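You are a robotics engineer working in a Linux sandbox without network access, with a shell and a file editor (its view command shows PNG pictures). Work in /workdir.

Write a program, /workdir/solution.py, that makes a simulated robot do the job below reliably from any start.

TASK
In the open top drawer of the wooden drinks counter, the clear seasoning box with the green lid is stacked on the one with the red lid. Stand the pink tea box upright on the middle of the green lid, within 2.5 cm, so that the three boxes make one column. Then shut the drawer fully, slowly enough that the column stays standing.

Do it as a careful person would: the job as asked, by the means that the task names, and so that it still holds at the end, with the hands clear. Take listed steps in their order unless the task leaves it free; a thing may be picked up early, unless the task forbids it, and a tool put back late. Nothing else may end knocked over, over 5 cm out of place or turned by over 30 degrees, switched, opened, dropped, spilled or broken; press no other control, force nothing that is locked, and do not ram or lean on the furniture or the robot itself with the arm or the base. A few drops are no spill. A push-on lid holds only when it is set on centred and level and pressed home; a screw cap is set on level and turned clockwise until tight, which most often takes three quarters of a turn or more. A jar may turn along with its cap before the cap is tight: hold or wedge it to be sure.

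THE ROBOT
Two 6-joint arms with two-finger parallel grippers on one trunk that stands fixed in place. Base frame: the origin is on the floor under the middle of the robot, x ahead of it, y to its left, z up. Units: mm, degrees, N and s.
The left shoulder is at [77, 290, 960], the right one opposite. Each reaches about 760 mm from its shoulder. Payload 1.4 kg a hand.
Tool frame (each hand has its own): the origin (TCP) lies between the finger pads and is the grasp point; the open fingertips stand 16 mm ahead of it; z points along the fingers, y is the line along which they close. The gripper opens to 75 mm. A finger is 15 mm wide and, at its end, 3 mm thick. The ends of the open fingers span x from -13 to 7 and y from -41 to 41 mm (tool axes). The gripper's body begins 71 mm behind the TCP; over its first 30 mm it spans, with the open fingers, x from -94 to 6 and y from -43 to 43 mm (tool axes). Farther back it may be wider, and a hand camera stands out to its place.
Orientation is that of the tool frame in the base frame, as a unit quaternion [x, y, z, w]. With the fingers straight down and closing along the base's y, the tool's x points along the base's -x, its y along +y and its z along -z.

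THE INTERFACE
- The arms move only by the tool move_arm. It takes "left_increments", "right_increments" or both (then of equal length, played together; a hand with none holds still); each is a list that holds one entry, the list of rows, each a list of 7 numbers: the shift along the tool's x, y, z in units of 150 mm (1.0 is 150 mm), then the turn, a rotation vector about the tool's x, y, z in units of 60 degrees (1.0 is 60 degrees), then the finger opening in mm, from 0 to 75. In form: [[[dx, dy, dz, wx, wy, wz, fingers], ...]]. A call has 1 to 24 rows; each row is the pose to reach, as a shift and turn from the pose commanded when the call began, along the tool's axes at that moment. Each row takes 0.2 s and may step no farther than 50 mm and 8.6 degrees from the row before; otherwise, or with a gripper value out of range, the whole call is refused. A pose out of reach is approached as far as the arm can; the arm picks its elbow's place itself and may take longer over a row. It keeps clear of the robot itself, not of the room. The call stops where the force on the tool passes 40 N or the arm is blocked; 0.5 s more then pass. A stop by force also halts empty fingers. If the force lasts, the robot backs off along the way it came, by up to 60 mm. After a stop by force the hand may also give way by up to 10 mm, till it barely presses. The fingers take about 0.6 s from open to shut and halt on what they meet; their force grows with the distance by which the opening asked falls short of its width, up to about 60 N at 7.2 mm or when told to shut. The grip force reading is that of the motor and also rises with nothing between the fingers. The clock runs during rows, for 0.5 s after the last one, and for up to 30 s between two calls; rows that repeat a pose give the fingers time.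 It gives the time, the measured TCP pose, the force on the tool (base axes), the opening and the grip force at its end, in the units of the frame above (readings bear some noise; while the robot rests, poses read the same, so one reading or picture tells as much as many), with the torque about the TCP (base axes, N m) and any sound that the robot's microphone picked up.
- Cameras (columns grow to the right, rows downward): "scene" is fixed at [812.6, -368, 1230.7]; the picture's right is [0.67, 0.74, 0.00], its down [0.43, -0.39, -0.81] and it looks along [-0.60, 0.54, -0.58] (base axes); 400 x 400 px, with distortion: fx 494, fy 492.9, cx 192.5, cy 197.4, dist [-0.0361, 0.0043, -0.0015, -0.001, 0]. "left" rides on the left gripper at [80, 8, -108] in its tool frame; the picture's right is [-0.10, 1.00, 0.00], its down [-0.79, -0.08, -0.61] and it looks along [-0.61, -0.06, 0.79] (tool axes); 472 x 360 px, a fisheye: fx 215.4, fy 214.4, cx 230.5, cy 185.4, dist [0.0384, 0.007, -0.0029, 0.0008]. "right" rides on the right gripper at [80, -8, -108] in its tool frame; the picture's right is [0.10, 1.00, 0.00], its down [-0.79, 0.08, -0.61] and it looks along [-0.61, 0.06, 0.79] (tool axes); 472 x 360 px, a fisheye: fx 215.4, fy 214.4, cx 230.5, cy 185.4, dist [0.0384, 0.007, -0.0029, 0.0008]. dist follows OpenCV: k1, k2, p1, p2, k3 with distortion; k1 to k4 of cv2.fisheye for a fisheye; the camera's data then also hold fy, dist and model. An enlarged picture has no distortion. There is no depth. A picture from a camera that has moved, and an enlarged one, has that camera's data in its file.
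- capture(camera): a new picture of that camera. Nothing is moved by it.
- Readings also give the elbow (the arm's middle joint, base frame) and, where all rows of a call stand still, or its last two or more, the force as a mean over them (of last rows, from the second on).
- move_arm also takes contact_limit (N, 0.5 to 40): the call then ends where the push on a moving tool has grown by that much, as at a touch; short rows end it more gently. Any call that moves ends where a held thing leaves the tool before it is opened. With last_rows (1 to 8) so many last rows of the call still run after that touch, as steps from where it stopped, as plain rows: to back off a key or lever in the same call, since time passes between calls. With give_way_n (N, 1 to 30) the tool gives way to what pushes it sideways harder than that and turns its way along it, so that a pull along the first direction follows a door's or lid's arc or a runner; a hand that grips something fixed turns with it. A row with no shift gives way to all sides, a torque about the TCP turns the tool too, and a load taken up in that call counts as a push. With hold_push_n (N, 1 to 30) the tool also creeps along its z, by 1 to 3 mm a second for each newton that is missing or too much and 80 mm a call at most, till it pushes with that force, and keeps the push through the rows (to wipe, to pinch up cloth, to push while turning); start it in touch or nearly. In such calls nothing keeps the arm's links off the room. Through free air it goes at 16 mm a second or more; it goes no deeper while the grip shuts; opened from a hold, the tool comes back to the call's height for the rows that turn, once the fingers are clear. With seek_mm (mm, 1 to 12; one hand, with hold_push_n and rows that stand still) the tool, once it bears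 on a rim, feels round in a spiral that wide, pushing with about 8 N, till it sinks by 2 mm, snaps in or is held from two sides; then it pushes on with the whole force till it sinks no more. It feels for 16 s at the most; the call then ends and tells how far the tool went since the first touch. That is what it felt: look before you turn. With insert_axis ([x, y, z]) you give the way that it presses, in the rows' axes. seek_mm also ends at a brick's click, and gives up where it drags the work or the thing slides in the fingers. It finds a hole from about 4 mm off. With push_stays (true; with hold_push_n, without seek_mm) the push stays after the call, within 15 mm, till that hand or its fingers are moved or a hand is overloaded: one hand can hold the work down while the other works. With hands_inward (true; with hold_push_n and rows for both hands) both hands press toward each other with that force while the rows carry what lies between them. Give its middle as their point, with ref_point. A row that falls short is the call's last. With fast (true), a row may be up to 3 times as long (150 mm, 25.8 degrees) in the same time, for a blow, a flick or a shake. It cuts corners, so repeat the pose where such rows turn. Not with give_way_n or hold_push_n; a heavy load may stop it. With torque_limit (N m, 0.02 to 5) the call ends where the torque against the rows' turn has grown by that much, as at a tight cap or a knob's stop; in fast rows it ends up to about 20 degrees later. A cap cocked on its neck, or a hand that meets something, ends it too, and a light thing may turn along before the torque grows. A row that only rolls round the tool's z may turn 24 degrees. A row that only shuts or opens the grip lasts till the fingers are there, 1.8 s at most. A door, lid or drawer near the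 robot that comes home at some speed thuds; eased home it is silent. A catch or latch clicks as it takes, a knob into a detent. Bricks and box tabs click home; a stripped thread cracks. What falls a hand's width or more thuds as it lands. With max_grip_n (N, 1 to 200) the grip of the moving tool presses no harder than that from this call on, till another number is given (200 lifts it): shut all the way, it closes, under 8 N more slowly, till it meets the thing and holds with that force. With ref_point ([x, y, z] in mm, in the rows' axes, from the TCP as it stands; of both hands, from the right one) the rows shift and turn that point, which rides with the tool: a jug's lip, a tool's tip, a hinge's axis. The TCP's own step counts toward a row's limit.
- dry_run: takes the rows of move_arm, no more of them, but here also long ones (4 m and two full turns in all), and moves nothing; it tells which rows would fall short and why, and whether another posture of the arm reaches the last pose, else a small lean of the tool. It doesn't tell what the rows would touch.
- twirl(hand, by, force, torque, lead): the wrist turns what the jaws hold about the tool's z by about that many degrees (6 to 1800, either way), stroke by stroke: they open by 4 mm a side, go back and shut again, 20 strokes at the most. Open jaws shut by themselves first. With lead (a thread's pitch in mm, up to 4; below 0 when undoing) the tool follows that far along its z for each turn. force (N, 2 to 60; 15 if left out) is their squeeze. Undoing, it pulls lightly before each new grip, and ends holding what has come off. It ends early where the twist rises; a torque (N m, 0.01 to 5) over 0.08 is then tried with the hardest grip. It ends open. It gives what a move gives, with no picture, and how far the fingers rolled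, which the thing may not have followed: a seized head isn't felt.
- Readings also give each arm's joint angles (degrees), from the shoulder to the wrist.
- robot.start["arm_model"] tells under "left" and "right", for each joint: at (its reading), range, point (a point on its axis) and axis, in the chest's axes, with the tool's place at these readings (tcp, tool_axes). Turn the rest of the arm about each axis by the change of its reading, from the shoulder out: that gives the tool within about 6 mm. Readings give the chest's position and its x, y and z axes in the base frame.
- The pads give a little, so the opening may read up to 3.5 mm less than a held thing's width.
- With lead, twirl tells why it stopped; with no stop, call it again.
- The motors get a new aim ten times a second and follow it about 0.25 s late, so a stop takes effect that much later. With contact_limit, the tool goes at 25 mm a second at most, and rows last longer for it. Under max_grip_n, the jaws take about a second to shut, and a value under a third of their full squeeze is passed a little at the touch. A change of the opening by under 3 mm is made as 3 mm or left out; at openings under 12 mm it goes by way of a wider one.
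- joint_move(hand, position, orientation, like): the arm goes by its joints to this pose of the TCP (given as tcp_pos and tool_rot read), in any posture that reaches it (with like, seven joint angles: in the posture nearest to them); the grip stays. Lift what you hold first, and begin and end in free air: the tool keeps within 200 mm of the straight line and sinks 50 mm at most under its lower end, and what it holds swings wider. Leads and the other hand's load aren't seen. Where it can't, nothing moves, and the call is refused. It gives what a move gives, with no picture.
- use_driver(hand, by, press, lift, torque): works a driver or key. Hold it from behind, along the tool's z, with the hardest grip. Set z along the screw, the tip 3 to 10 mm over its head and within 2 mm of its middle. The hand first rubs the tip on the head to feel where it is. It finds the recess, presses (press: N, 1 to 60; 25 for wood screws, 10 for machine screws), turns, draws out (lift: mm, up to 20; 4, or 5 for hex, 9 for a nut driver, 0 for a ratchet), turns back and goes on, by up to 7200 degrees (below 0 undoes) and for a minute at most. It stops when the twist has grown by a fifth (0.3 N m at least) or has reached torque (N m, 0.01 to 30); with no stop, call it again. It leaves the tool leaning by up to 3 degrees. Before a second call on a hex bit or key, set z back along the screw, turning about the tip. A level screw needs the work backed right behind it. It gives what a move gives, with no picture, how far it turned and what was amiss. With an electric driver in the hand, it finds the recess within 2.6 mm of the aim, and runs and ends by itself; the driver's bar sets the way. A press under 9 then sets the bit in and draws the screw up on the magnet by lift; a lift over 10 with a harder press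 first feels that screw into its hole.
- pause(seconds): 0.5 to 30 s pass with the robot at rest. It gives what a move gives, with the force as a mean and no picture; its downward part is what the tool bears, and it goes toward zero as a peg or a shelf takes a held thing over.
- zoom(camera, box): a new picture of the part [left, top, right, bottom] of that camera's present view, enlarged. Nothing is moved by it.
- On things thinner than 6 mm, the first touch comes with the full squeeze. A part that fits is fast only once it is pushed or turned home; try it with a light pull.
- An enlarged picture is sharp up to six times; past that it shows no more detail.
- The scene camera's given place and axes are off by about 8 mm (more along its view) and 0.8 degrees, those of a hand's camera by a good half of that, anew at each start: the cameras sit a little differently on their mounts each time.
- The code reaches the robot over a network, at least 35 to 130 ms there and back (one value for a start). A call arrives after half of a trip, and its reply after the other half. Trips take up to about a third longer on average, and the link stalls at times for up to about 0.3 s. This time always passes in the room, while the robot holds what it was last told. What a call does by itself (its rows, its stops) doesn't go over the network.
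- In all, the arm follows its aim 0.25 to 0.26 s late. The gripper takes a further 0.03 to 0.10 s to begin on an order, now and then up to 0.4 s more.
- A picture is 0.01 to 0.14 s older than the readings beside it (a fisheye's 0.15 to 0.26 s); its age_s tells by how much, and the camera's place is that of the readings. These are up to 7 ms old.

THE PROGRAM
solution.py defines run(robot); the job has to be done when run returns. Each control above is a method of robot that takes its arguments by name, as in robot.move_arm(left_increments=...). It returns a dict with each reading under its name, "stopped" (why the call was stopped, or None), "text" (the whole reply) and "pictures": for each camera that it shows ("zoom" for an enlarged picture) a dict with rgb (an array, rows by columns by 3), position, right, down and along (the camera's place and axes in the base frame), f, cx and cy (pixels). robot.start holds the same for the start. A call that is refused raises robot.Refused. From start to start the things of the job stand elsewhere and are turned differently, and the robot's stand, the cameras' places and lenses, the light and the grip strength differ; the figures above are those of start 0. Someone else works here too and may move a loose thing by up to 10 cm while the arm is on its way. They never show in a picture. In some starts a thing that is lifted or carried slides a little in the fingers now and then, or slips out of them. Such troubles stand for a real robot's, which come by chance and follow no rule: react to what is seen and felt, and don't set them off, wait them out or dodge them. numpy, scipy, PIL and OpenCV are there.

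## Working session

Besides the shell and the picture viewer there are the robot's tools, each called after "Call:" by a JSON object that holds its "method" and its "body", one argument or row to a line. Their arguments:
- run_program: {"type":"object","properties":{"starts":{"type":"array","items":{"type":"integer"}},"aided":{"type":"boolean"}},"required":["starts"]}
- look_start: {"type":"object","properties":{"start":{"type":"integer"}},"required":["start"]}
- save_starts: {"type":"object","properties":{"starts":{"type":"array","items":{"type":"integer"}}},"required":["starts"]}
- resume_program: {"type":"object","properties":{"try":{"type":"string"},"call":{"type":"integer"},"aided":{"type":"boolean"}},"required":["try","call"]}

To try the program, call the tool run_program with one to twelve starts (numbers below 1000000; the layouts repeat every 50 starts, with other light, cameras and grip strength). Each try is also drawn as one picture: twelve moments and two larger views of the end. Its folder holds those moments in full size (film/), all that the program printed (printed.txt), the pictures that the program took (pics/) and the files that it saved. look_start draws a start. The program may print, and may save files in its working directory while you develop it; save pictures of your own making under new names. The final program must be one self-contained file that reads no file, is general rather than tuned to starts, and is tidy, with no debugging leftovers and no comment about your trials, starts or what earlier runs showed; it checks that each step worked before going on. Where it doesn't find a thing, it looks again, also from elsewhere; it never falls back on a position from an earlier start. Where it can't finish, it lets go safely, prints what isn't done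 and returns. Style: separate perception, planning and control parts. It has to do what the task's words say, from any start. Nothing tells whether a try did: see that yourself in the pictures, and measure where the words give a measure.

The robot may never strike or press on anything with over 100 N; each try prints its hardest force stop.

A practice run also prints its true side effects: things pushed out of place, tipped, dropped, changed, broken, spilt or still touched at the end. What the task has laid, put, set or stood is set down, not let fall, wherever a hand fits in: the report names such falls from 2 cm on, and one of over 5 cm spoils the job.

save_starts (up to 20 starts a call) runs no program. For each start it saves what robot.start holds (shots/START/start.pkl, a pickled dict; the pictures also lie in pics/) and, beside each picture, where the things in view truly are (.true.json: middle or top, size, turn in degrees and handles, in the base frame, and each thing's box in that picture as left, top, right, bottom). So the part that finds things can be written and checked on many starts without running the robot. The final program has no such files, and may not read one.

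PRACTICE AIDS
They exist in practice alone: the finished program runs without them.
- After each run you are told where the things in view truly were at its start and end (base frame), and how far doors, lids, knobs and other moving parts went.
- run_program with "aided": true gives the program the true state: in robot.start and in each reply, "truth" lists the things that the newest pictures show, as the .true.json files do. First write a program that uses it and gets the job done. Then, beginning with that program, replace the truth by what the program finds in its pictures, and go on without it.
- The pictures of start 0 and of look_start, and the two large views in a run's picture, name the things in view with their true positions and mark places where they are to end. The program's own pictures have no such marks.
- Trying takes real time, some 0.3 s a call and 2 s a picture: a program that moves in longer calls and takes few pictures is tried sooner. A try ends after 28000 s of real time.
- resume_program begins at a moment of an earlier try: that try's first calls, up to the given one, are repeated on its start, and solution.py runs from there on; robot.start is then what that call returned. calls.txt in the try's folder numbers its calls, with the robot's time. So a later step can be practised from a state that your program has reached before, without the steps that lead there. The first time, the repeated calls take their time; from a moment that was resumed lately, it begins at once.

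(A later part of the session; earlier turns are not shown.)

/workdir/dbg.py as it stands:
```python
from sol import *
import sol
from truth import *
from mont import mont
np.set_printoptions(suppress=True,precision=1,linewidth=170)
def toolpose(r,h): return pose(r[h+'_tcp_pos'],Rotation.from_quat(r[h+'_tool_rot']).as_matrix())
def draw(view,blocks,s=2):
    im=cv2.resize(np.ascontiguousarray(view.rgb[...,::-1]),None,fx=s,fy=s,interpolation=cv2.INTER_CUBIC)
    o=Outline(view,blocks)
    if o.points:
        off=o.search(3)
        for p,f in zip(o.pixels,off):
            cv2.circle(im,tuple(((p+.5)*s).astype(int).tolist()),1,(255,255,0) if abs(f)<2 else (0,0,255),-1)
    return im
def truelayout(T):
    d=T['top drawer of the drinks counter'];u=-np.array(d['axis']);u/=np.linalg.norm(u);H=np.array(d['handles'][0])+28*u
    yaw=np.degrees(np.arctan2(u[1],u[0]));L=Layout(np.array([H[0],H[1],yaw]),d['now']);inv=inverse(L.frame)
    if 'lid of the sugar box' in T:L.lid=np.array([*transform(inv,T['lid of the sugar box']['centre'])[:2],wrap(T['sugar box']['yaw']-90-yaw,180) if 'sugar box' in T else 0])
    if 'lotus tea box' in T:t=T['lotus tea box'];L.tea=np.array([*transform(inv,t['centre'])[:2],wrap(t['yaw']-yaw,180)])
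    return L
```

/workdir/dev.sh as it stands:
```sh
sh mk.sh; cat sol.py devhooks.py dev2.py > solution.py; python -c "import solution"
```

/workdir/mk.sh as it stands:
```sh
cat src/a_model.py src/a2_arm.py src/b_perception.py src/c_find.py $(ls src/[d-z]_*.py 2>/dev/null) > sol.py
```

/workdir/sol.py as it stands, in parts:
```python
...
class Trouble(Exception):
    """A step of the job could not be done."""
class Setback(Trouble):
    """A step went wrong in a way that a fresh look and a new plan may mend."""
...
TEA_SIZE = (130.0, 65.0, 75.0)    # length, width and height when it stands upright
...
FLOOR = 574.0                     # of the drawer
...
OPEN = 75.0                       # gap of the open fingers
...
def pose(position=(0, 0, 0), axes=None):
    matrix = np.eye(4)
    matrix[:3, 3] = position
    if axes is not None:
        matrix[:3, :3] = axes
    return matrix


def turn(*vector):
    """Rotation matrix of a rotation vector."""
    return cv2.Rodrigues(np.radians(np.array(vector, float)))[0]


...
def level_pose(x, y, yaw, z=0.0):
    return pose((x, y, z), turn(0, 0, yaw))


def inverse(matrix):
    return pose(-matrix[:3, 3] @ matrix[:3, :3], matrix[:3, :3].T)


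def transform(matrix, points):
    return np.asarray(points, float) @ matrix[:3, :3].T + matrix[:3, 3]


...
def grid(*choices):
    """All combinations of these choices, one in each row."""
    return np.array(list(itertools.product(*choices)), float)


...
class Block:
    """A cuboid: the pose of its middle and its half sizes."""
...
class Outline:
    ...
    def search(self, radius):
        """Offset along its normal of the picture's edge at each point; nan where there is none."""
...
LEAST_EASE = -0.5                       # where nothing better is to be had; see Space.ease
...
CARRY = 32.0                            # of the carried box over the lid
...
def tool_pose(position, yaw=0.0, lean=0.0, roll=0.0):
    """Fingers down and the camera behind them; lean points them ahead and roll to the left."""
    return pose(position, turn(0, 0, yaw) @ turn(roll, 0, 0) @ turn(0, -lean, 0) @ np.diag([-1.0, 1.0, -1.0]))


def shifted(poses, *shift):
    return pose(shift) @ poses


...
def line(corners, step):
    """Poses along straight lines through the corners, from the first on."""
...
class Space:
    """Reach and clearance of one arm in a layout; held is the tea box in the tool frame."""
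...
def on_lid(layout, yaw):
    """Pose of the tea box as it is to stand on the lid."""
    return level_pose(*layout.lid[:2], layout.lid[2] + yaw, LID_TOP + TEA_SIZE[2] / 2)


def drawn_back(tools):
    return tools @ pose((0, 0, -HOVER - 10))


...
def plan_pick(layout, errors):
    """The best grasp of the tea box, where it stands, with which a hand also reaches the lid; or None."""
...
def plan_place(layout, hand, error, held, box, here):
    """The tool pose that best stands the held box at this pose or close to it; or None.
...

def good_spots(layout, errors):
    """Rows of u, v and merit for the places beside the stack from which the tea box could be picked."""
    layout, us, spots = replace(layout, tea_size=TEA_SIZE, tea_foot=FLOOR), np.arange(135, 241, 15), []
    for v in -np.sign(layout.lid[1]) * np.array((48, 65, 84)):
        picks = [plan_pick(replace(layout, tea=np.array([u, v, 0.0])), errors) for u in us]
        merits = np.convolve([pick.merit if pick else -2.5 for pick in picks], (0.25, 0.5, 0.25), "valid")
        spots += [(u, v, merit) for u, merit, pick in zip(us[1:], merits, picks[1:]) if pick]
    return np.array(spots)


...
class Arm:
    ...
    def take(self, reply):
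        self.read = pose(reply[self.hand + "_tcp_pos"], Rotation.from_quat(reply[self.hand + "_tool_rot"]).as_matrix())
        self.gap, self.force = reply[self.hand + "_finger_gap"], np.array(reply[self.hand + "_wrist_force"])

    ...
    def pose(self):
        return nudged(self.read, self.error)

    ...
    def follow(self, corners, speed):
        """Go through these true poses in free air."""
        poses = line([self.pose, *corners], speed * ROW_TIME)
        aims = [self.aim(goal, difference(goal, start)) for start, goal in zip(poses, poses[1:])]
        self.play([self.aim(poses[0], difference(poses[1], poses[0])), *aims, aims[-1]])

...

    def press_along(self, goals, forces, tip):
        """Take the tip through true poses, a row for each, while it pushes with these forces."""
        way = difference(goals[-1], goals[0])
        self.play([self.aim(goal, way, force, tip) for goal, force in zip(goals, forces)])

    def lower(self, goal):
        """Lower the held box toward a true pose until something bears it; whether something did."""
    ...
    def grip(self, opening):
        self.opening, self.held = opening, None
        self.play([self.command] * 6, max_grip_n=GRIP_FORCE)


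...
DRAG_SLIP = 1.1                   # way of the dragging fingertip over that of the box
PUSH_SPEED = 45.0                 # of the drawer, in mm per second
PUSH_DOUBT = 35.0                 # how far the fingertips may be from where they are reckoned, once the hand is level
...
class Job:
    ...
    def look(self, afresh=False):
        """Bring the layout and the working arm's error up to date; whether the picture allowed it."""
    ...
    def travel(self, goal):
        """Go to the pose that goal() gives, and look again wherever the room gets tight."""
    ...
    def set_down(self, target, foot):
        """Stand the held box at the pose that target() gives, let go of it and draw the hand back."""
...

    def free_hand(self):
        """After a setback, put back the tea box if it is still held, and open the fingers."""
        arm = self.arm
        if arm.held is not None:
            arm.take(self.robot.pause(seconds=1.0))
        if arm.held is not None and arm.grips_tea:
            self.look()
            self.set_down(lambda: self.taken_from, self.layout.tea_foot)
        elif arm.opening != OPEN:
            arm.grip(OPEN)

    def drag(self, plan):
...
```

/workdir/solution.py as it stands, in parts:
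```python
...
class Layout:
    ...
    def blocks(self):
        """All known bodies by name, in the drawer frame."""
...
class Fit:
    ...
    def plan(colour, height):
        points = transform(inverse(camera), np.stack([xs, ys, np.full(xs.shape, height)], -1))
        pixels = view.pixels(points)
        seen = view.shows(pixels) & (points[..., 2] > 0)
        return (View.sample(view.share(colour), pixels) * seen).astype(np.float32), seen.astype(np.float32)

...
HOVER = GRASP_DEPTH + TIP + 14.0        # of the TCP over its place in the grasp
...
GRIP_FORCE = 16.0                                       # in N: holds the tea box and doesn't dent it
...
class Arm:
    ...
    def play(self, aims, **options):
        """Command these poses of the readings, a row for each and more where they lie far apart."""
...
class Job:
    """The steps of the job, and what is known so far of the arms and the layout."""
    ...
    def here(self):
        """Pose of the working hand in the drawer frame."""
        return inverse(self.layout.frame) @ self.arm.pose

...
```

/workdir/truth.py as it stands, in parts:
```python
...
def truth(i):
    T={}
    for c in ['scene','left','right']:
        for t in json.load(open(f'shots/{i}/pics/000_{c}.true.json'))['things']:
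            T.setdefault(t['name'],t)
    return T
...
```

```bash
cd /workdir; cat > e2.py <<'E'
import glob,re
out=[]
for f in sorted(glob.glob('runs/0*/dev.txt')):
    cur=None
    for l in open(f):
        l=re.sub(r'np.float64|array','',l)
        if l.startswith('PLAN') and 'shift None' in l:
            m=re.search(r' p \[\s*([-\d.]+)',l);z=re.search(r' z \[\s*([-\d.]+)',l)
            if m:cur=dict(run=f[5:-8],off=float(m[1]),lean=float(z[1]),t=[],F=None,ev=[]);out.append(cur)
        elif cur is not None:
            m=re.search(r'gap (6\d\.\d) ([\d.]+)',l)
            if m and cur['F'] is None:cur['F']=float(m[2])
            if 'HELD' in l:
                m=re.search(r'TRUE \(\(\[.*?\]\), (-?\d+), (\w+)\)',l);h=re.search(r"'HELD', \(\[(.*?)\]",l)
                cur['t'].append((m[2] if m else '?')+'/'+','.join('%.0f'%float(x) for x in h[1].split(',')[::2]))
            if l.startswith('Trying') and cur['F']:cur['ev'].append('LEFT' if 'left the' in l else l[14:40])
for c in sorted([c for c in out if c['F']],key=lambda c:abs(c['off'])):
    print(c['run'],c['off'],c['lean'],c['F'],' '.join(c['t'][:5]),c['ev'][:1] or '')
E
python e2.py
```

```text
014_start13 0.0 4.5 13.4 0/6,14 ['LEFT']
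014_start13 0.0 4.5 9.4 1/10,21 2/12,24 2/14,28 0/14,29 
014_start22 0.0 2.6 13.1 1/2,17 0/2,16 0/2,17 
014_start7 0.0 0.0 11.6 0/-0,10 0/2,14 1/3,15 0/2,14 1/3,15 ['no clear way for the hand.']
014_start7 0.0 0.0 11.7 1/3,11 1/3,11 1/0,14 1/3,11 1/-0,14 ['no clear way for the hand.']
014_start7 0.0 0.0 11.5 0/-11,12 0/-3,12 1/-2,13 ['no clear way for the hand.']
014_start7 0.0 0.0 11.8 0/-5,11 0/-12,10 2/-5,11 ['no clear way for the hand.']
014_start7 0.0 0.0 11.6 0/-4,12 2/-2,13 2/-2,13 2/-2,15 1/-2,16 ['no clear way for the hand.']
015_start1 0.0 5.0 12.7 1/8,11 1/7,9 1/7,10 
015_start15 0.0 3.1 14.5 0/13,45 ['LEFT']
015_start15 0.0 2.1 14.5 1/4,12 1/4,11 1/5,15 ['stopped in row 8 (right ha']
015_start7 0.0 3.1 13.8 1/5,12 1/5,12 1/5,12 
016_start7 0.0 3.1 14.3 1/4,13 1/4,12 0/4,12 
017_start11 0.0 5.0 13.6 1/6,13 0/6,12 2/6,12 
017_start14 0.0 3.6 13.9 1/4,12 0/4,11 0/4,12 
017_start19 0.0 3.6 13.5 1/6,13 0/6,12 0/6,12 
017_start9 0.0 4.5 12.8 1/8,13 1/8,13 1/7,12 
018_start25 0.0 4.1 12.6 0/5,13 2/6,16 3/10,26 
019_start11 0.0 4.5 14.8 0/-2,9 0/-2,7 1/-2,8 
020_start25 0.0 4.1 13.5 1/7,13 3/7,13 0/7,14 
021_start0 0.0 3.6 13.4 1/2,13 1/1,12 1/1,12 
022_start29 0.0 4.5 13.2 1/9,12 0/9,11 2/9,11 
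024_start30 0.0 1.6 12.6 0/1,13 0/1,12 1/3,14 ['a pose was out of reach.\n']
026_start15 0.0 3.1 14.4 1/6,13 ['LEFT']
026_start30 0.0 1.6 14.7 0/2,40 ['LEFT']
026_start30 0.0 1.6 14.5 0/3,11 0/4,10 1/5,14 
026_start32 0.0 4.5 12.5 3/5,15 5/10,26 3/10,25 
026_start7 0.0 2.6 13.9 1/3,13 0/3,12 0/3,13 
026_start80 0.0 1.6 13.6 1/2,16 1/2,15 1/2,15 
015_start26 8.0 5.0 14.7 1/11,8 2/12,7 3/12,7 1/13,10 0/12,10 ['stopped in row 7 (right ha']
015_start5 8.0 3.1 12.9 0/14,8 0/14,7 0/14,7 
017_start16 -8.0 4.5 14.0 0/-2,17 1/-2,16 1/-3,16 
018_start11 8.0 5.0 13.7 1/12,8 2/12,8 2/12,8 1/12,7 2/12,7 
019_start21 8.0 3.6 12.7 2/14,10 1/14,9 1/14,9 
021_start29 8.0 3.6 12.6 0/15,10 0/14,9 4/15,12 ['stopped in row 10 (right h']
022_start25 -8.0 4.5 12.8 0/1,18 0/1,16 1/2,21 
026_start15 8.0 1.6 13.9 1/16,10 4/16,12 1/16,12 
014_start3 16.0 3.1 13.6 1/19,6 1/19,5 5/19,9 
017_start8 16.0 2.6 12.9 0/18,7 0/18,6 1/18,7 
019_start11 16.0 4.5 13.5 1/14,6 ['LEFT']
020_start28 16.0 4.5 12.5 0/17,8 0/17,7 1/17,7 
021_start24 16.0 3.1 13.7 1/36,31 3/36,29 6/34,33 
021_start29 -16.0 4.5 13.4 1/-7,22 ['LEFT']
024_start32 -16.0 4.5 14.6 0/-12,21 2/-12,19 1/-12,18 
014_start17 -24.0 6.7 9.2 2/-6,28 ['LEFT']
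014_start17 -24.0 6.7 10.5 3/-0,32 3/-1,31 4/-1,31 2/-1,30 2/-0,30 
015_start1 24.0 5.0 12.1 1/30,-1 ['LEFT']
015_start10 -24.0 7.1 13.1 1/-8,24 4/-6,26 5/2,49 18/2,49 ['the drawer stopped 284 mm ']
015_start18 -24.0 7.1 14.5 1/-3,30 0/-5,26 2/-15,17 0/-26,6 2/-33,3 ['the place for the tea box ']
016_start10 -24.0 6.3 12.6 1/-10,25 4/-11,23 2/-10,23 
016_start18 -24.0 7.1 14.1 1/-4,27 2/-4,26 3/-6,26 1/-5,25 
018_start17 -24.0 7.1 12.7 0/-4,26 1/-5,26 1/-5,26 2/-6,25 0/-7,24 
020_start21 24.0 3.6 13.9 0/26,3 0/26,2 1/26,2 
020_start27 24.0 4.5 13.3 1/28,1 1/28,1 2/28,1 2/28,1 
022_start17 -24.0 7.1 13.1 1/-4,27 1/-4,26 2/-4,26 1/-4,26 
014_start17 -32.0 6.7 13.5 1/-10,33 1/-10,33 3/-10,34 ['no clear way for the hand.']
015_start1 -32.0 5.4 13.2 1/-22,28 ['LEFT']
015_start18 -32.0 6.3 14.8 0/-16,32 2/-17,30 3/-17,30 2/-17,31 ['stopped in row 7 (right ha']
016_start26 32.0 5.4 14.3 0/29,-5 2/29,-5 3/29,-6 1/29,-6 
016_start4 -32.0 5.9 12.6 1/-21,29 2/-22,27 7/-20,30 3/-20,30 
016_start6 32.0 4.5 13.8 1/33,-1 0/33,-2 1/33,-1 1/33,-2 
017_start20 -32.0 6.3 13.5 2/-14,32 ['LEFT']
017_start20 -32.0 5.4 13.5 1/-17,30 2/-18,29 6/-16,31 
020_start17 -32.0 6.7 13.5 2/-11,33 3/-12,31 3/-12,32 1/-12,32 
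020_start23 32.0 4.1 13.4 1/30,-1 0/30,-2 1/30,-2 
021_start12 32.0 3.1 13.2 0/35,1 1/35,1 0/35,1 
026_start8 32.0 3.1 12.8 1/34,2 76/26,34 76/12,45 76/12,45 76/12,45 ['the place for the tea box ']
015_start2 40.0 3.6 14.0 0/32,-3 1/31,-4 0/31,-4 
```

```bash
cd /workdir; grep -l "range(16,36" runs/*/solution.py; for r in $(grep -l "range(16,36" runs/*/solution.py); do d=$(dirname $r); echo $d; (cat $d/printed.txt; cat $d/dev.txt 2>/dev/null) | grep -E "max_grip" | cut -c1-260; done; grep -h -i -E "crack|crush|dent|crumpl|buckl" runs/*/printed.txt runs/*/dev.txt | cut -c1-300 | head
```

```text
runs/013_start13/solution.py
runs/013_start28/solution.py
runs/013_start13
   #21 t60.8 right rows 8 d [0 0 0] at [462.8, 141.0, 675.3] F [0.3, 0.1, -0.9] gap 0.4 0.0 {'max_grip_n': 16}  
   #22 t63.0 right rows 8 d [0 0 0] at [462.8, 141.0, 675.2] F [0.0, 0.4, -0.5] gap 0.4 0.1 {'max_grip_n': 18}  
   #23 t65.2 right rows 8 d [0 0 0] at [462.7, 140.9, 675.1] F [0.1, 0.1, -0.6] gap 0.4 0.0 {'max_grip_n': 20}  
   #24 t67.3 right rows 8 d [0 0 0] at [462.7, 140.9, 675.1] F [0.2, 0.8, -0.3] gap 0.4 0.0 {'max_grip_n': 22}  
   #25 t69.5 right rows 8 d [0 0 0] at [462.6, 140.9, 675.0] F [-0.7, 0.1, -0.1] gap 0.4 0.1 {'max_grip_n': 24}  
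   #26 t71.7 right rows 8 d [0 0 0] at [462.5, 140.8, 674.9] F [-0.4, -0.5, -0.9] gap 0.4 0.0 {'max_grip_n': 26}  
   #27 t73.9 right rows 8 d [0 0 0] at [462.5, 140.8, 674.9] F [0.3, -0.2, -0.1] gap 0.4 0.0 {'max_grip_n': 28}  
   #28 t76.1 right rows 8 d [0 0 0] at [462.4, 140.8, 674.8] F [0.2, -0.3, -1.5] gap 0.4 0.0 {'max_grip_n': 30}  
   #29 t78.3 right rows 8 d [0 0 0] at [462.4, 140.8, 674.8] F [0.2, -0.1, -0.7] gap 0.4 0.1 {'max_grip_n': 32}  
   #30 t80.4 right rows 8 d [0 0 0] at [462.3, 140.5, 674.6] F [-0.1, -0.4, 0.5] gap 0.4 0.0 {'max_grip_n': 34}  
runs/013_start28
   #18 t37.1 right rows 6 d [0. 0. 0.] at [495.5, 119.5, 637.4] F [-3.5, -3.2, 1.7] gap 63.9 13.3 {'max_grip_n': 14.0}  
   #19 t39.3 right rows 8 d [0 0 0] at [495.6, 119.5, 637.4] F [-3.9, -3.2, 2.0] gap 63.9 12.4 {'max_grip_n': 16}  
   #20 t41.4 right rows 8 d [0 0 0] at [495.5, 119.7, 637.4] F [-5.7, -6.7, 3.6] gap 63.7 15.1 {'max_grip_n': 18}  
   #21 t43.6 right rows 8 d [0 0 0] at [495.7, 120.1, 637.6] F [6.4, 6.7, -0.4] gap 63.5 20.0 {'max_grip_n': 20}  
   #22 t45.8 right rows 8 d [0 0 0] at [495.7, 120.1, 637.6] F [7.3, 7.2, 0.3] gap 63.5 19.6 {'max_grip_n': 22}  
   #23 t48.0 right rows 8 d [0 0 0] at [495.4, 119.6, 637.5] F [-6.7, -7.3, 3.1] gap 63.3 24.7 {'max_grip_n': 24}  
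   #24 t50.2 right rows 8 d [0 0 0] at [495.4, 119.6, 637.5] F [-7.1, -6.9, 3.1] gap 63.3 24.5 {'max_grip_n': 26}  
   #25 t52.4 right rows 8 d [0 0 0] at [495.4, 119.6, 637.5] F [-6.7, -6.9, 2.6] gap 63.3 24.7 {'max_grip_n': 28}  
   #26 t54.5 right rows 8 d [0 0 0] at [495.6, 119.6, 637.5] F [-3.8, -3.9, 2.4] gap 62.4 27.1 {'max_grip_n': 30}  
   #27 t56.7 right rows 8 d [0 0 0] at [495.3, 119.9, 637.5] F [-6.4, -6.3, 3.7] gap 61.8 27.7 {'max_grip_n': 32}  
   #28 t58.9 right rows 8 d [0 0 0] at [495.3, 119.9, 637.5] F [-6.8, -6.6, 2.2] gap 61.8 28.2 {'max_grip_n': 34}  
   #22 t52.1 right rows 6 d [0. 0. 0.] at [421.8, 132.8, 621.5] F [-5.2, -9.0, 5.0] gap 57.6 28.7 {'max_grip_n': 35.0}  ['heard: crack']
```

```bash
cd /workdir; python - <<'E'
def sub(f,a,b):
    s=open(f).read();assert s.count(a)==1,(f,a,s.count(a));open(f,'w').write(s.replace(a,b))
sub('src/d_plan.py','''def good_spots(layout, errors):''','''def rolling(held, leans, on_end):
    """Tool poses that roll the held box about its low edge till it stands upright, or on its end.

    The hand leans by the first and then by the last of the leans. The origin is under the middle of the upright box.
    """
    box = tool_pose((0, 0, 0), 0, leans[0]) @ held.pose
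    tilt = np.degrees(np.arctan2(box[0, 2], box[2, 2]))
    edge = transform(box, held.half * (-np.sign(box[2, 0]), 0, -1))
    whole = 90 * np.sign(tilt) * on_end - tilt
    return np.array([tool_pose((np.sign(tilt) * held.half[0], 0, 0) - turn(0, part * whole, 0) @ edge, 0,
                               np.interp(part, (0, 1), leans)) for part in np.linspace(0, 1, 6)])


def plan_roll(layout, hand, error, held):
    """Tool poses by which a box that hangs askew is stood on the floor, upright if at all possible; or None."""
    places = grid(range(100, 221, 10), -np.sign(layout.lid[1]) * np.array((45, 60, 75, 90)), (-15, 0, 15))
    frames, leans = np.array([level_pose(*place, FLOOR) for place in places]), grid(*[range(-24, 49, 8)] * 2)
    empty, laden = (Space(layout, hand, error, held=load, ignore=("floor",)) for load in (None, held))
    for on_end in (False, True):
        tools = np.concatenate([frames[:, None] @ rolling(held, pair, on_end) for pair in leans])
        ease = empty.ease(np.concatenate([tools[:, [0, 2, 4, 5]], drawn_back(tools[:, 5:])], 1))
        able = np.flatnonzero(ease > LEAST_EASE)
        if len(able):
            starts = np.stack([tools[able, 0], shifted(tools[able, 0], 0, 0, CARRY)], 1)
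            merits = np.minimum(ease[able], laden.ease(starts))
            if merits.max() > LEAST_EASE:
                costs = np.abs(places[:, 2]) / 50 + np.abs(leans[:, :1] - leans[:, 1:]) / 200
                return tools[able[np.argmax(merits - costs.ravel()[able])]]
    return None


def good_spots(layout, errors):''')
sub('src/f_job.py','''    def free_hand(self):
        """After a setback, put back the tea box if it is still held, and open the fingers."""
        arm = self.arm
        if arm.held is not None:
            arm.take(self.robot.pause(seconds=1.0))
        if arm.held is not None and arm.grips_tea:
            self.look()
            self.set_down(lambda: self.taken_from, self.layout.tea_foot)
        elif arm.opening != OPEN:
            arm.grip(OPEN)
''','''    def roll_down(self):
        """Set a box that has swung between the fingers on its low edge, and roll it on until it stands."""
        arm, frame, down = self.arm, self.layout.frame, np.array((0, 0, -ROLL_PRESS))
        tools = plan_roll(self.layout, arm.hand, arm.error, arm.held)
        if tools is None:
            raise Trouble("the tea box hangs askew and cannot be put down")
        self.travel(lambda: shifted(tools[0], 0, 0, CARRY))
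        if not arm.lower(frame @ tools[0]):
            raise Setback("nothing bore the tea box where it was to stand")
        arm.held = None
        arm.press_along(frame @ line([*tools, tools[-1]], 7), itertools.repeat(down))
        arm.press_along([arm.pose] * 4, np.linspace(down, 0 * down, 4))
        arm.grip(OPEN)
        arm.follow([drawn_back(arm.pose)], 60)

    def free_hand(self):
        """After a setback, put the tea box down if it is still held, and open the fingers."""
        arm = self.arm
        if arm.held is not None:
            arm.take(self.robot.pause(seconds=1.0))
        if arm.held is not None and arm.grips_tea:
            self.look()
            if plan_place(self.layout, arm.hand, arm.error, arm.held, self.taken_from, self.here) is None:
                self.roll_down()
            else:
                self.set_down(lambda: self.taken_from, self.layout.tea_foot)
        elif arm.opening != OPEN:
            arm.grip(OPEN)
''')
sub('src/f_job.py','''PUSH_SPEED = 45.0 ''','''ROLL_PRESS = 3.5                  # in N: keeps the edge of a rolling box from sliding
PUSH_SPEED = 45.0 ''')
sub('src/e_control.py','def press_along(self, goals, forces, tip):','def press_along(self, goals, forces, tip=(0, 0, 0)):')
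E
sh mk.sh; awk 'length>120' sol.py
cat > e3.py <<'E'
from dbg import *
import time
from multiprocessing import Pool
SP={}
for i in range(35):
    L=truelayout(truth(i));SP.setdefault(tuple(L.drawer.round()),L)
def f(k):
    L=replace(SP[k],tea=None);E={h:np.zeros(6) for h in ['left','right']};out=[]
    for u in (130,175):
        p=plan_pick(replace(L,tea=np.array([u,75.,0])),E)
        if p is None:out.append('%s u%d nopick'%([int(a) for a in k],u));continue
        off=p.tool[0,3];s='%s u%d %s off %d lean %.0f:'%([int(a) for a in k],u,p.hand,off,np.degrees(np.arcsin(p.tool[0,2])))
        for tilt in (40,75):
            t=-np.sign(off or 1)*tilt
            box=pose(p.tool[:3,3])@pose(axes=turn(0,t,0))@pose(-p.tool[:3,3])
            held=Block(inverse(p.tool)@box,np.array(TEA_SIZE)/2)
            pl=plan_place(L,p.hand,E[p.hand],held,on_lid(L,p.yaw_on_lid),p.tool)
            t0=time.time();T=plan_roll(L,p.hand,E[p.hand],held)
            s+=' | %d place %s '%(t,pl is not None)+('None' if T is None else '%s %.0f -> %s %.0f'%(T[0][:3,3].round(),np.degrees(np.arcsin(T[0][0,2])),T[-1][:3,3].round(),np.degrees(np.arcsin(T[-1][0,2]))))+' %.0fs'%(time.time()-t0)
        out.append(s)
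    return '\n'.join(out)
with Pool(2) as P:print('\n'.join(P.map(f,list(SP))))
E
time OMP_NUM_THREADS=1 python e3.py
```

```text
[381, -107, 45] u130 right off 40 lean 21: | -40 place False [178.  45. 681.] 24 -> [240.  45. 623.] 40 1s | -75 place False [143.  45. 690.] 8 -> [239.  70. 623.] 46 1s
[381, -107, 45] u175 right off 0 lean 21: | -40 place False [171.  62. 654.] 23 -> [220.  75. 623.] 31 2s | -75 place False [145.  40. 654.] 8 -> [220.  60. 623.] 38 2s
[381, -37, 45] u130 right off 40 lean 27: | -40 place False [175.  53. 683.] 31 -> [239.  70. 623.] 46 1s | -75 place False None 2s
[381, -37, 45] u175 right off 8 lean 30: | -40 place False [178.  49. 659.] 31 -> [228.  62. 623.] 46 1s | -75 place False None 3s
[345, -1, 45] u130 left off 8 lean 0: | -40 place False [139.  45. 658.] 0 -> [188.  45. 623.] 16 5s | -75 place False [118.  45. 660.] -8 -> [208.  45. 623.] 24 5s
[345, -1, 45] u175 left off 0 lean 9: | -40 place False [126.  45. 645.] -8 -> [150.  45. 623.] 0 6s | -75 place False [137.  45. 653.] 0 -> [220.  45. 623.] 24 5s
[451, -107, 45] u130 nopick
[451, -107, 45] u175 right off 0 lean 30: | -40 place False [172.  88. 654.] 31 -> [220.  75. 623.] 38 1s | -75 place False None 3s
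[345, -72, 45] u130 right off 40 lean 18: | -40 place False [183.  45. 684.] 24 -> [250.  45. 623.] 48 1s | -75 place False [145.  45. 690.] 8 -> [250.  45. 623.] 48 1s
[345, -72, 45] u175 right off 0 lean 21: | -40 place False [171.  62. 654.] 23 -> [220.  75. 623.] 31 2s | -75 place False [145.  40. 654.] 8 -> [220.  60. 623.] 38 2s
[393, -45, 0] u130 nopick
[393, -45, 0] u175 nopick
[343, 5, 0] u130 left off 40 lean 27: | -40 place False [189.  45. 676.] 24 -> [240.  45. 623.] 40 2s | -75 place False [153.  45. 688.] 8 -> [240.  45. 623.] 40 2s
[343, 5, 0] u175 left off 8 lean 27: | -40 place False [184.  45. 657.] 24 -> [228.  45. 623.] 32 2s | -75 place False [147.  62. 662.] 8 -> [218.  43. 623.] 31 2s
[416, -72, 45] u130 nopick
[416, -72, 45] u175 right off 8 lean 30: | -40 place False [178.  49. 659.] 31 -> [228.  62. 623.] 46 1s | -75 place False None 3s
real	0m29.615s
user	0m51.407s
sys	0m5.301s
```

```bash
cd /workdir; sed -i 's/places = grid(range(100, 221, 10), /places = grid(range(100, 281, 12), /' src/d_plan.py; sh mk.sh; sed -i 's/for u in (130,175):/for u in (150,175,215):/; s/for tilt in (40,75):/for tilt in (-70,40,75):/' e3.py; time OMP_NUM_THREADS=1 python e3.py | sed 's/place False//g; s/\. / /g; s/  */ /g'
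```

```text
[381, -107, 45] u150 right off 24 lean 21: | 70 [264 45 638.] 48 -> [220 45 623.] 32 1s | -40 [187 45 671.] 24 -> [244 45 623.] 40 2s | -75 [163 45 674.] 16 -> [268 45 623.] 48 1s
[381, -107, 45] u175 right off 0 lean 21: | 70 [247 45 654.] 48 -> [196 45 623.] 24 1s | -40 [194 45 655.] 40 -> [268 45 623.] 48 2s | -75 [167 45 652.] 16 -> [256 45 623.] 48 2s
[381, -107, 45] u215 right off -16 lean 27: | -70 [177 45 638.] 24 -> [252 45 623.] 48 2s | 40 place True [260 45 647.] 48 -> [240 45 623.] 48 2s | 75 [215 75 668.] 46 -> [145 56 623.] 8 1s
[381, -37, 45] u150 right off 32 lean 30: | 70 [207 45 630.] 48 -> [238 45 607.] 48 1s | -40 [182 45 675.] 32 -> [240 45 623.] 48 1s | -75 None 3s
[381, -37, 45] u175 right off 8 lean 30: | 70 [190 63 649.] 46 -> [234 75 631.] 46 1s | -40 [188 45 659.] 32 -> [240 45 623.] 48 1s | -75 None 3s
[381, -37, 45] u215 left off -24 lean 27: | -70 [124 45 638.] -8 -> [160 45 623.] 8 7s | 40 place True [205 45 671.] 24 -> [148 45 623.] 0 7s | 75 [224 45 675.] 48 -> [148 45 623.] 0 5s
[345, -1, 45] u150 left off 8 lean 9: | 70 [208 45 649.] 24 -> [144 45 623.] 0 7s | -40 [192 45 659.] 40 -> [288 45 623.] 48 7s | -75 [104 45 661.] -16 -> [168 45 623.] 8 6s
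[345, -1, 45] u175 left off 0 lean 9: | 70 [217 45 655.] 32 -> [160 45 623.] 8 7s | -40 [124 45 645.] -8 -> [148 45 623.] 0 7s | -75 [124 45 655.] -8 -> [196 45 623.] 16 6s
[345, -1, 45] u215 left off 0 lean 24: | 70 [226 45 655.] 40 -> [160 45 623.] 8 6s | -40 place True [186 45 655.] 32 -> [244 45 623.] 32 7s | -75 [108 45 651.] -16 -> [148 45 623.] 0 6s
[451, -107, 45] u150 right off 40 lean 36: | 70 None 0s | -40 [187 60 675.] 32 -> [236 60 623.] 48 0s | -75 None 2s
[451, -107, 45] u175 right off 0 lean 30: | 70 [199 60 655.] 40 -> [238 60 639.] 48 1s | -40 [184 77 654.] 31 -> [232 90 623.] 46 1s | -75 None 2s
[451, -107, 45] u215 right off -24 lean 36: | -70 [175 90 631.] 32 -> [244 90 623.] 48 1s | 40 place True [173 90 674.] 24 -> [238 90 663.] 48 1s | 75 [190 63 676.] 46 -> [234 75 663.] 46 1s
[345, -72, 45] u150 right off 24 lean 21: | 70 [264 45 638.] 48 -> [220 45 623.] 32 1s | -40 [187 45 671.] 24 -> [244 45 623.] 40 1s | -75 [163 45 674.] 16 -> [268 45 623.] 48 1s
[345, -72, 45] u175 right off 0 lean 21: | 70 [247 45 654.] 48 -> [196 45 623.] 24 1s | -40 [194 45 655.] 40 -> [268 45 623.] 48 2s | -75 [167 90 652.] 16 -> [256 90 623.] 48 2s
[345, -72, 45] u215 right off -16 lean 27: | -70 [177 45 638.] 24 -> [252 45 623.] 48 2s | 40 place True [260 45 647.] 48 -> [240 45 623.] 48 2s | 75 [215 60 668.] 46 -> [145 41 623.] 8 1s
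[393, -45, 0] u150 right off 40 lean 42: | 70 None 0s | -40 place True [184 45 677.] 40 -> [236 45 623.] 48 0s | -75 [161 32 689.] 23 -> [247 55 623.] 46 0s
[393, -45, 0] u175 nopick
[393, -45, 0] u215 left off -24 lean 45: | -70 [184 90 635.] 32 -> [244 90 623.] 48 1s | 40 [187 75 675.] 32 -> [250 75 663.] 48 1s | 75 [220 75 674.] 48 -> [250 75 663.] 48 1s
[343, 5, 0] u150 left off 32 lean 30: | 70 [279 45 630.] 48 -> [228 45 623.] 32 1s | -40 [194 45 675.] 32 -> [252 45 623.] 40 2s | -75 [171 45 683.] 16 -> [264 45 623.] 48 2s
[343, 5, 0] u175 left off 8 lean 27: | 70 [261 45 649.] 48 -> [204 45 623.] 24 2s | -40 [196 45 662.] 48 -> [276 45 623.] 48 2s | -75 [179 45 659.] 24 -> [276 45 623.] 48 2s
[343, 5, 0] u215 left off -8 lean 27: | -70 [166 45 648.] 16 -> [236 45 623.] 40 2s | 40 place True [268 45 644.] 48 -> [248 45 623.] 48 2s | 75 [220 29 662.] 46 -> [152 47 623.] 8 2s
[416, -72, 45] u150 right off 32 lean 30: | 70 [207 90 630.] 48 -> [238 90 607.] 48 1s | -40 [182 90 675.] 32 -> [240 90 623.] 48 0s | -75 None 2s
[416, -72, 45] u175 right off 8 lean 30: | 70 [190 78 649.] 46 -> [234 90 631.] 46 1s | -40 [188 90 659.] 32 -> [240 90 623.] 48 1s | -75 None 3s
[416, -72, 45] u215 right off -24 lean 33: | -70 [168 60 634.] 24 -> [232 60 623.] 48 1s | 40 place True [249 44 656.] 46 -> [221 51 623.] 38 1s | 75 [198 65 675.] 38 -> [234 75 663.] 46 1s
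real	1m23.755s
user	2m24.173s
sys	0m12.277s
```

```bash
cd /workdir; python - <<'E'
def sub(f,a,b):
    s=open(f).read();assert s.count(a)==1,(f,a,s.count(a));open(f,'w').write(s.replace(a,b))
sub('src/d_plan.py','''    The hand leans by the first and then by the last of the leans. The origin is under the middle of the upright box.
''','''    The hand's lean changes from the first of the leans to the second. The box ends up with its middle over the origin.
''')
sub('src/d_plan.py','''    return np.array([tool_pose((np.sign(tilt) * held.half[0], 0, 0) - turn(0, part * whole, 0) @ edge, 0,
                               np.interp(part, (0, 1), leans)) for part in np.linspace(0, 1, 6)])
''','''    pivot = turn(0, whole, 0) @ (edge - box[:3, 3]) * (1, 0, 0)
    return np.array([tool_pose(pivot - turn(0, part * whole, 0) @ edge, 0, np.interp(part, (0, 1), leans))
                     for part in np.linspace(0, 1, 6)])
''')
sub('src/d_plan.py','range(100, 281, 12)','range(100, 241, 10)')
sub('src/d_plan.py','''                costs = np.abs(places[:, 2]) / 50 + np.abs(leans[:, :1] - leans[:, 1:]) / 200
''','''                costs = ((places[:, 0] - 175) / 70) ** 2 + np.abs(places[:, 2]) / 50 + np.abs(np.diff(leans)) / 200
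''')
E
sh mk.sh;  awk 'length>120' sol.py; time OMP_NUM_THREADS=1 python e3.py | sed 's/place False//g; s/\. / /g; s/  */ /g'; cat dev3.py dev4.py
```

```text
[381, -107, 45] u150 right off 24 lean 21: | 70 [268 45 638.] 48 -> [224 45 623.] 32 2s | -40 [177 45 671.] 24 -> [234 45 623.] 40 2s | -75 [146 58 676.] 8 -> [233 81 623.] 38 2s
[381, -107, 45] u175 right off 0 lean 21: | 70 [251 45 654.] 48 -> [200 45 623.] 24 2s | -40 [171 62 654.] 23 -> [220 75 623.] 31 2s | -75 [145 40 654.] 8 -> [220 60 623.] 38 2s
[381, -107, 45] u215 right off -16 lean 27: | -70 [161 54 641.] 15 -> [225 71 623.] 38 2s | 40 place True [225 64 654.] 38 -> [195 56 623.] 23 2s | 75 [215 75 668.] 46 -> [145 56 623.] 8 2s
[381, -37, 45] u150 right off 32 lean 30: | 70 [201 65 630.] 46 -> [231 57 607.] 46 1s | -40 [175 53 675.] 31 -> [231 68 623.] 46 1s | -75 [223 45 668.] 48 -> [228 45 671.] 40 2s
[381, -37, 45] u175 right off 8 lean 30: | 70 [196 45 649.] 48 -> [242 45 631.] 48 1s | -40 [186 45 659.] 32 -> [238 45 623.] 48 1s | -75 [215 56 644.] 46 -> [219 57 647.] 38 2s
[381, -37, 45] u215 left off -24 lean 27: | -70 [130 45 638.] -8 -> [166 45 623.] 8 6s | 40 place True [203 45 671.] 24 -> [146 45 623.] 0 7s | 75 [222 45 675.] 48 -> [146 45 623.] 0 5s
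[345, -1, 45] u150 left off 8 lean 9: | 70 [232 45 648.] 40 -> [188 45 623.] 16 7s | -40 [152 45 654.] 0 -> [188 45 623.] 16 6s | -75 [104 45 661.] -16 -> [168 45 623.] 8 6s
[345, -1, 45] u175 left off 0 lean 9: | 70 [215 45 653.] 40 -> [170 45 623.] 8 7s | -40 [126 45 645.] -8 -> [150 45 623.] 0 7s | -75 [ 99 45 655.] -16 -> [160 45 623.] 8 6s
[345, -1, 45] u215 left off 0 lean 24: | 70 [236 45 655.] 40 -> [170 45 623.] 8 7s | -40 place True [144 45 639.] 0 -> [160 45 623.] 8 7s | -75 [138 45 655.] 0 -> [200 45 623.] 16 6s
[451, -107, 45] u150 right off 40 lean 36: | 70 None 1s | -40 [191 90 675.] 32 -> [240 90 623.] 48 0s | -75 [224 88 681.] 46 -> [219 87 679.] 38 1s
[451, -107, 45] u175 right off 0 lean 30: | 70 [191 90 655.] 48 -> [242 90 639.] 48 1s | -40 [182 77 654.] 31 -> [230 90 623.] 46 1s | -75 [226 56 636.] 46 -> [229 57 639.] 46 2s
[451, -107, 45] u215 right off -24 lean 36: | -70 [235 89 621.] 46 -> [229 87 615.] 46 2s | 40 place True [168 89 674.] 23 -> [231 72 663.] 46 2s | 75 [196 75 676.] 48 -> [242 75 663.] 48 1s
[345, -72, 45] u150 right off 24 lean 21: | 70 [268 45 638.] 48 -> [224 45 623.] 32 1s | -40 [177 45 671.] 24 -> [234 45 623.] 40 2s | -75 [146 58 676.] 8 -> [233 81 623.] 38 1s
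[345, -72, 45] u175 right off 0 lean 21: | 70 [251 90 654.] 48 -> [200 90 623.] 24 2s | -40 [171 62 654.] 23 -> [220 75 623.] 31 2s | -75 [145 40 654.] 8 -> [220 60 623.] 38 2s
[345, -72, 45] u215 right off -16 lean 27: | -70 [161 54 641.] 15 -> [225 71 623.] 38 2s | 40 place True [225 64 654.] 38 -> [195 56 623.] 23 2s | 75 [215 60 668.] 46 -> [145 41 623.] 8 1s
[393, -45, 0] u150 right off 40 lean 42: | 70 None 1s | -40 place True [178 57 677.] 38 -> [229 70 623.] 46 0s | -75 [215 46 685.] 46 -> [199 42 679.] 31 1s
[393, -45, 0] u175 nopick
[393, -45, 0] u215 left off -24 lean 45: | -70 [167 64 637.] 23 -> [217 51 623.] 38 1s | 40 [188 90 675.] 32 -> [252 90 663.] 48 2s | 75 [215 90 670.] 40 -> [232 90 663.] 40 1s
[343, 5, 0] u150 left off 32 lean 30: | 70 [273 45 630.] 48 -> [222 45 623.] 32 2s | -40 [178 45 669.] 24 -> [222 45 623.] 32 2s | -75 [154 45 681.] 8 -> [232 45 623.] 40 2s
[343, 5, 0] u175 left off 8 lean 27: | 70 [255 45 649.] 48 -> [198 45 623.] 24 2s | -40 [166 51 652.] 15 -> [198 43 623.] 23 2s | -75 [147 62 662.] 8 -> [218 43 623.] 31 2s
[343, 5, 0] u215 left off -8 lean 27: | -70 [145 62 649.] 8 -> [202 47 623.] 23 3s | 40 place True [192 36 656.] 31 -> [152 47 623.] 8 3s | 75 [220 29 662.] 46 -> [152 47 623.] 8 2s
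[416, -72, 45] u150 right off 32 lean 30: | 70 [201 70 630.] 46 -> [231 78 607.] 46 1s | -40 [175 53 675.] 31 -> [231 68 623.] 46 1s | -75 [223 90 668.] 48 -> [228 90 671.] 40 2s
[416, -72, 45] u175 right off 8 lean 30: | 70 [196 90 649.] 48 -> [242 90 631.] 48 1s | -40 [186 45 659.] 32 -> [238 45 623.] 48 1s | -75 [215 71 644.] 46 -> [219 72 647.] 38 2s
[416, -72, 45] u215 right off -24 lean 33: | -70 [233 73 619.] 46 -> [229 72 615.] 46 2s | 40 place True [245 91 656.] 46 -> [217 84 623.] 38 1s | 75 [205 45 675.] 40 -> [242 45 663.] 48 1s

_bc=Job.build_column
def _hard(s):
    k=(round(s.layout.drawer[2]/45),s.layout.drawer[0])
    target=(95,85) if k[0]==0 and k[1]<368 else (95,60) if k[0]==0 else (105,90) if k[1]>433 else (95,104)
    spots=np.array([[*target,0.]]);s.work_with('right')
    for _ in range(9):
        try:
            s.survey()
            if np.linalg.norm(s.layout.tea[:2]-target)<16:break
            p=plan_drag(s.layout,s.errors,spots,s.failed_drags,0)
            if p is None:break
            print('HARD',p.hand,p.tool[:3,2]*10,p.tool[:3,0]*10,p.tool[:3,3],p.shift)
            if p.hand!=s.arm.hand:s.work_with(p.hand)
            else:s.drag(p)
        except Setback as e:print('Trying (hard)',e)
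    print('HARD done',s.layout.tea);_bc(s)
Job.build_column=_hard

# force the pose that is known to slide, until one drag has failed
_tot=touches_on_top
_FORCE=[True]
def touches_on_top(box):
    t,p,c=_tot(box)
    if _FORCE[0]: c=c-0.9*(np.linalg.norm(t[:,2,:3]-(-.57,.455,-.68),axis=1)<.05)
    return t,p,c
real	1m30.623s
user	2m38.321s
sys	0m11.827s
```

```bash
cd /workdir; cat > dev5.py <<'E'

# dev only: make the box swing once by a weak, off-centre grip
_pick=Job.pick;_N=[0]
def _weak(s,plan):
    global GRIP_FORCE
    if _N[0]: return _pick(s,plan)
    t=plan.tool.copy();sp=Space(s.layout,plan.hand,s.arm.error,ignore=('tea',));B=s.layout.blocks()['tea'].pose
    for off in ((32,28,24,-32,-24) if t[0,3]>=0 else (-32,-24,32,24)):
        t[0,3]=off
        if sp.ease(np.stack([B@t,shifted(B@t,0,0,HOVER)])[None])[0]>-0.4:break
    print('WEAK',off);plan.tool=t
    _pick(s,plan);_N[0]=1
    s.arm.follow([shifted(s.arm.pose,0,0,35)],60)
    for f in (8,6,4,3,2):
        s.arm.play([s.arm.command]*6,max_grip_n=f);s.look()
        tilt=np.degrees(np.arccos((s.here@s.arm.held.pose)[2,2]))
        if tilt>30:break
    s.arm.play([s.arm.command]*6,max_grip_n=16);s.look()
Job.pick=_weak
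E
sh dev.sh; cat dev5.py >> solution.py
```

```text
(no output)
```

Call:
{"method": "run_program", "body": {
  "starts": [7,0],
  "aided": true
}}

```text
start 7: the program ran to its end; ended at 130 s after 70 calls; force stops 0; side effects: tea box tipped; picture: runs/027_start7/film.png
truly, at the start (base frame, mm): lotus tea box middle [392.0, 192.0, 611.0], turned -135.0 degrees; lid of the sugar box middle [491.0, 39.0, 714.0], turned to -0.0 degrees (shut 0.0, open 110.0); top drawer of the drinks counter middle [479.0, 132.0, 647.0], slid to 300.0 (shut 0.0, open 391.0); sugar box middle [488.0, 35.0, 678.0], turned 135.0 degrees; bowl of soybeans middle [424.0, 467.0, 868.0], turned 135.0 degrees; lid of the salt box middle [491.0, 39.0, 642.0], turned to -0.0 degrees (shut 0.0, open 110.0); salt box middle [488.0, 35.0, 606.0], turned 135.0 degrees; juice jug middle [291.0, 560.0, 898.0], turned -135.0 degrees
truly, at the end (base frame, mm): lotus tea box middle [506.0, 74.0, 710.0], turned -115.0 degrees; lid of the sugar box middle [526.0, -1.0, 713.0], turned to -0.0 degrees (shut 0.0, open 110.0); top drawer of the drinks counter middle [479.0, 132.0, 647.0], slid to 300.0 (shut 0.0, open 391.0); bowl of soybeans middle [424.0, 467.0, 868.0], turned 135.0 degrees; juice jug middle [291.0, 560.0, 898.0], turned -135.0 degrees
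truly, parts that move: lid of the sugar box turns from 0 (shut) to 110 (open) degrees: -0 at the start, -0 to -0 on the way, -0 at the end; top drawer of the drinks counter slides from 0 (shut) to 391 (open) mm: 300 at the start, 300 to 300 on the way, 300 at the end; lid of the salt box turns from 0 (shut) to 110 (open) degrees: -0 at the start, -0 to -0 on the way, -0 at the end; second door of the drinks counter turns from 0 (shut) to 110 (open) degrees: 0 at the start, 0 to 0 on the way, 0 at the end; second drawer of the drinks counter slides from 0 (shut) to 391 (open) mm: 0 at the start, 0 to 0 on the way, 0 at the end
Not done: standing the tea box on the green lid, shutting the drawer (the tea box has fallen over).

start 0: the program ran to its end; ended at 227 s after 126 calls; force stops 0; side effects: none; picture: runs/027_start0/film.png
truly, at the start (base frame, mm): lotus tea box middle [440.0, 132.0, 611.0], turned -135.0 degrees; lid of the sugar box middle [526.0, -68.0, 714.0], turned to -0.0 degrees (shut 0.0, open 110.0); top drawer of the drinks counter middle [514.0, 26.0, 647.0], slid to 300.0 (shut 0.0, open 391.0); dessert bowl middle [551.0, 197.0, 866.0], turned 135.0 degrees; bowl of soybeans middle [460.0, 361.0, 868.0], turned 135.0 degrees; juice jug middle [326.0, 454.0, 898.0], turned -135.0 degrees; dessert bowl middle [646.0, 102.0, 866.0], turned 135.0 degrees; sugar box middle [523.0, -71.0, 678.0], turned 135.0 degrees; lid of the salt box middle [526.0, -68.0, 642.0], turned to -0.0 degrees (shut 0.0, open 110.0); salt box middle [523.0, -71.0, 606.0], turned 135.0 degrees
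truly, at the end (base frame, mm): lotus tea box middle [737.0, 142.0, 755.0], turned -135.0 degrees; lid of the sugar box middle [739.0, 144.0, 714.0], turned to -0.0 degrees (shut 0.0, open 110.0); top drawer of the drinks counter middle [726.0, 238.0, 647.0], slid to -0.0 (shut 0.0, open 391.0); juice jug middle [326.0, 454.0, 898.0], turned -135.0 degrees; bowl of soybeans middle [460.0, 361.0, 868.0], turned 135.0 degrees; dessert bowl middle [551.0, 197.0, 866.0], turned 135.0 degrees
truly, parts that move: lid of the sugar box turns from 0 (shut) to 110 (open) degrees: -0 at the start, -0 to -0 on the way, -0 at the end; top drawer of the drinks counter slides from 0 (shut) to 391 (open) mm: 300 at the start, -0 to 300.2 on the way, -0 at the end; lid of the salt box turns from 0 (shut) to 110 (open) degrees: -0 at the start, -0 to -0 on the way, -0 at the end; motor switch of the cane press turns from -12 (shut) to 12 (open) degrees: -12 at the start, -12 to -12 on the way, -12 at the end; front roller of the cane press turns from 0 (shut) to 360 (open) degrees: -0 at the start, -0 to -0 on the way, -0 at the end; second drawer of the drinks counter slides from 0 (shut) to 391 (open) mm: 0 at the start, 0 to 0 on the way, 0 at the end
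```

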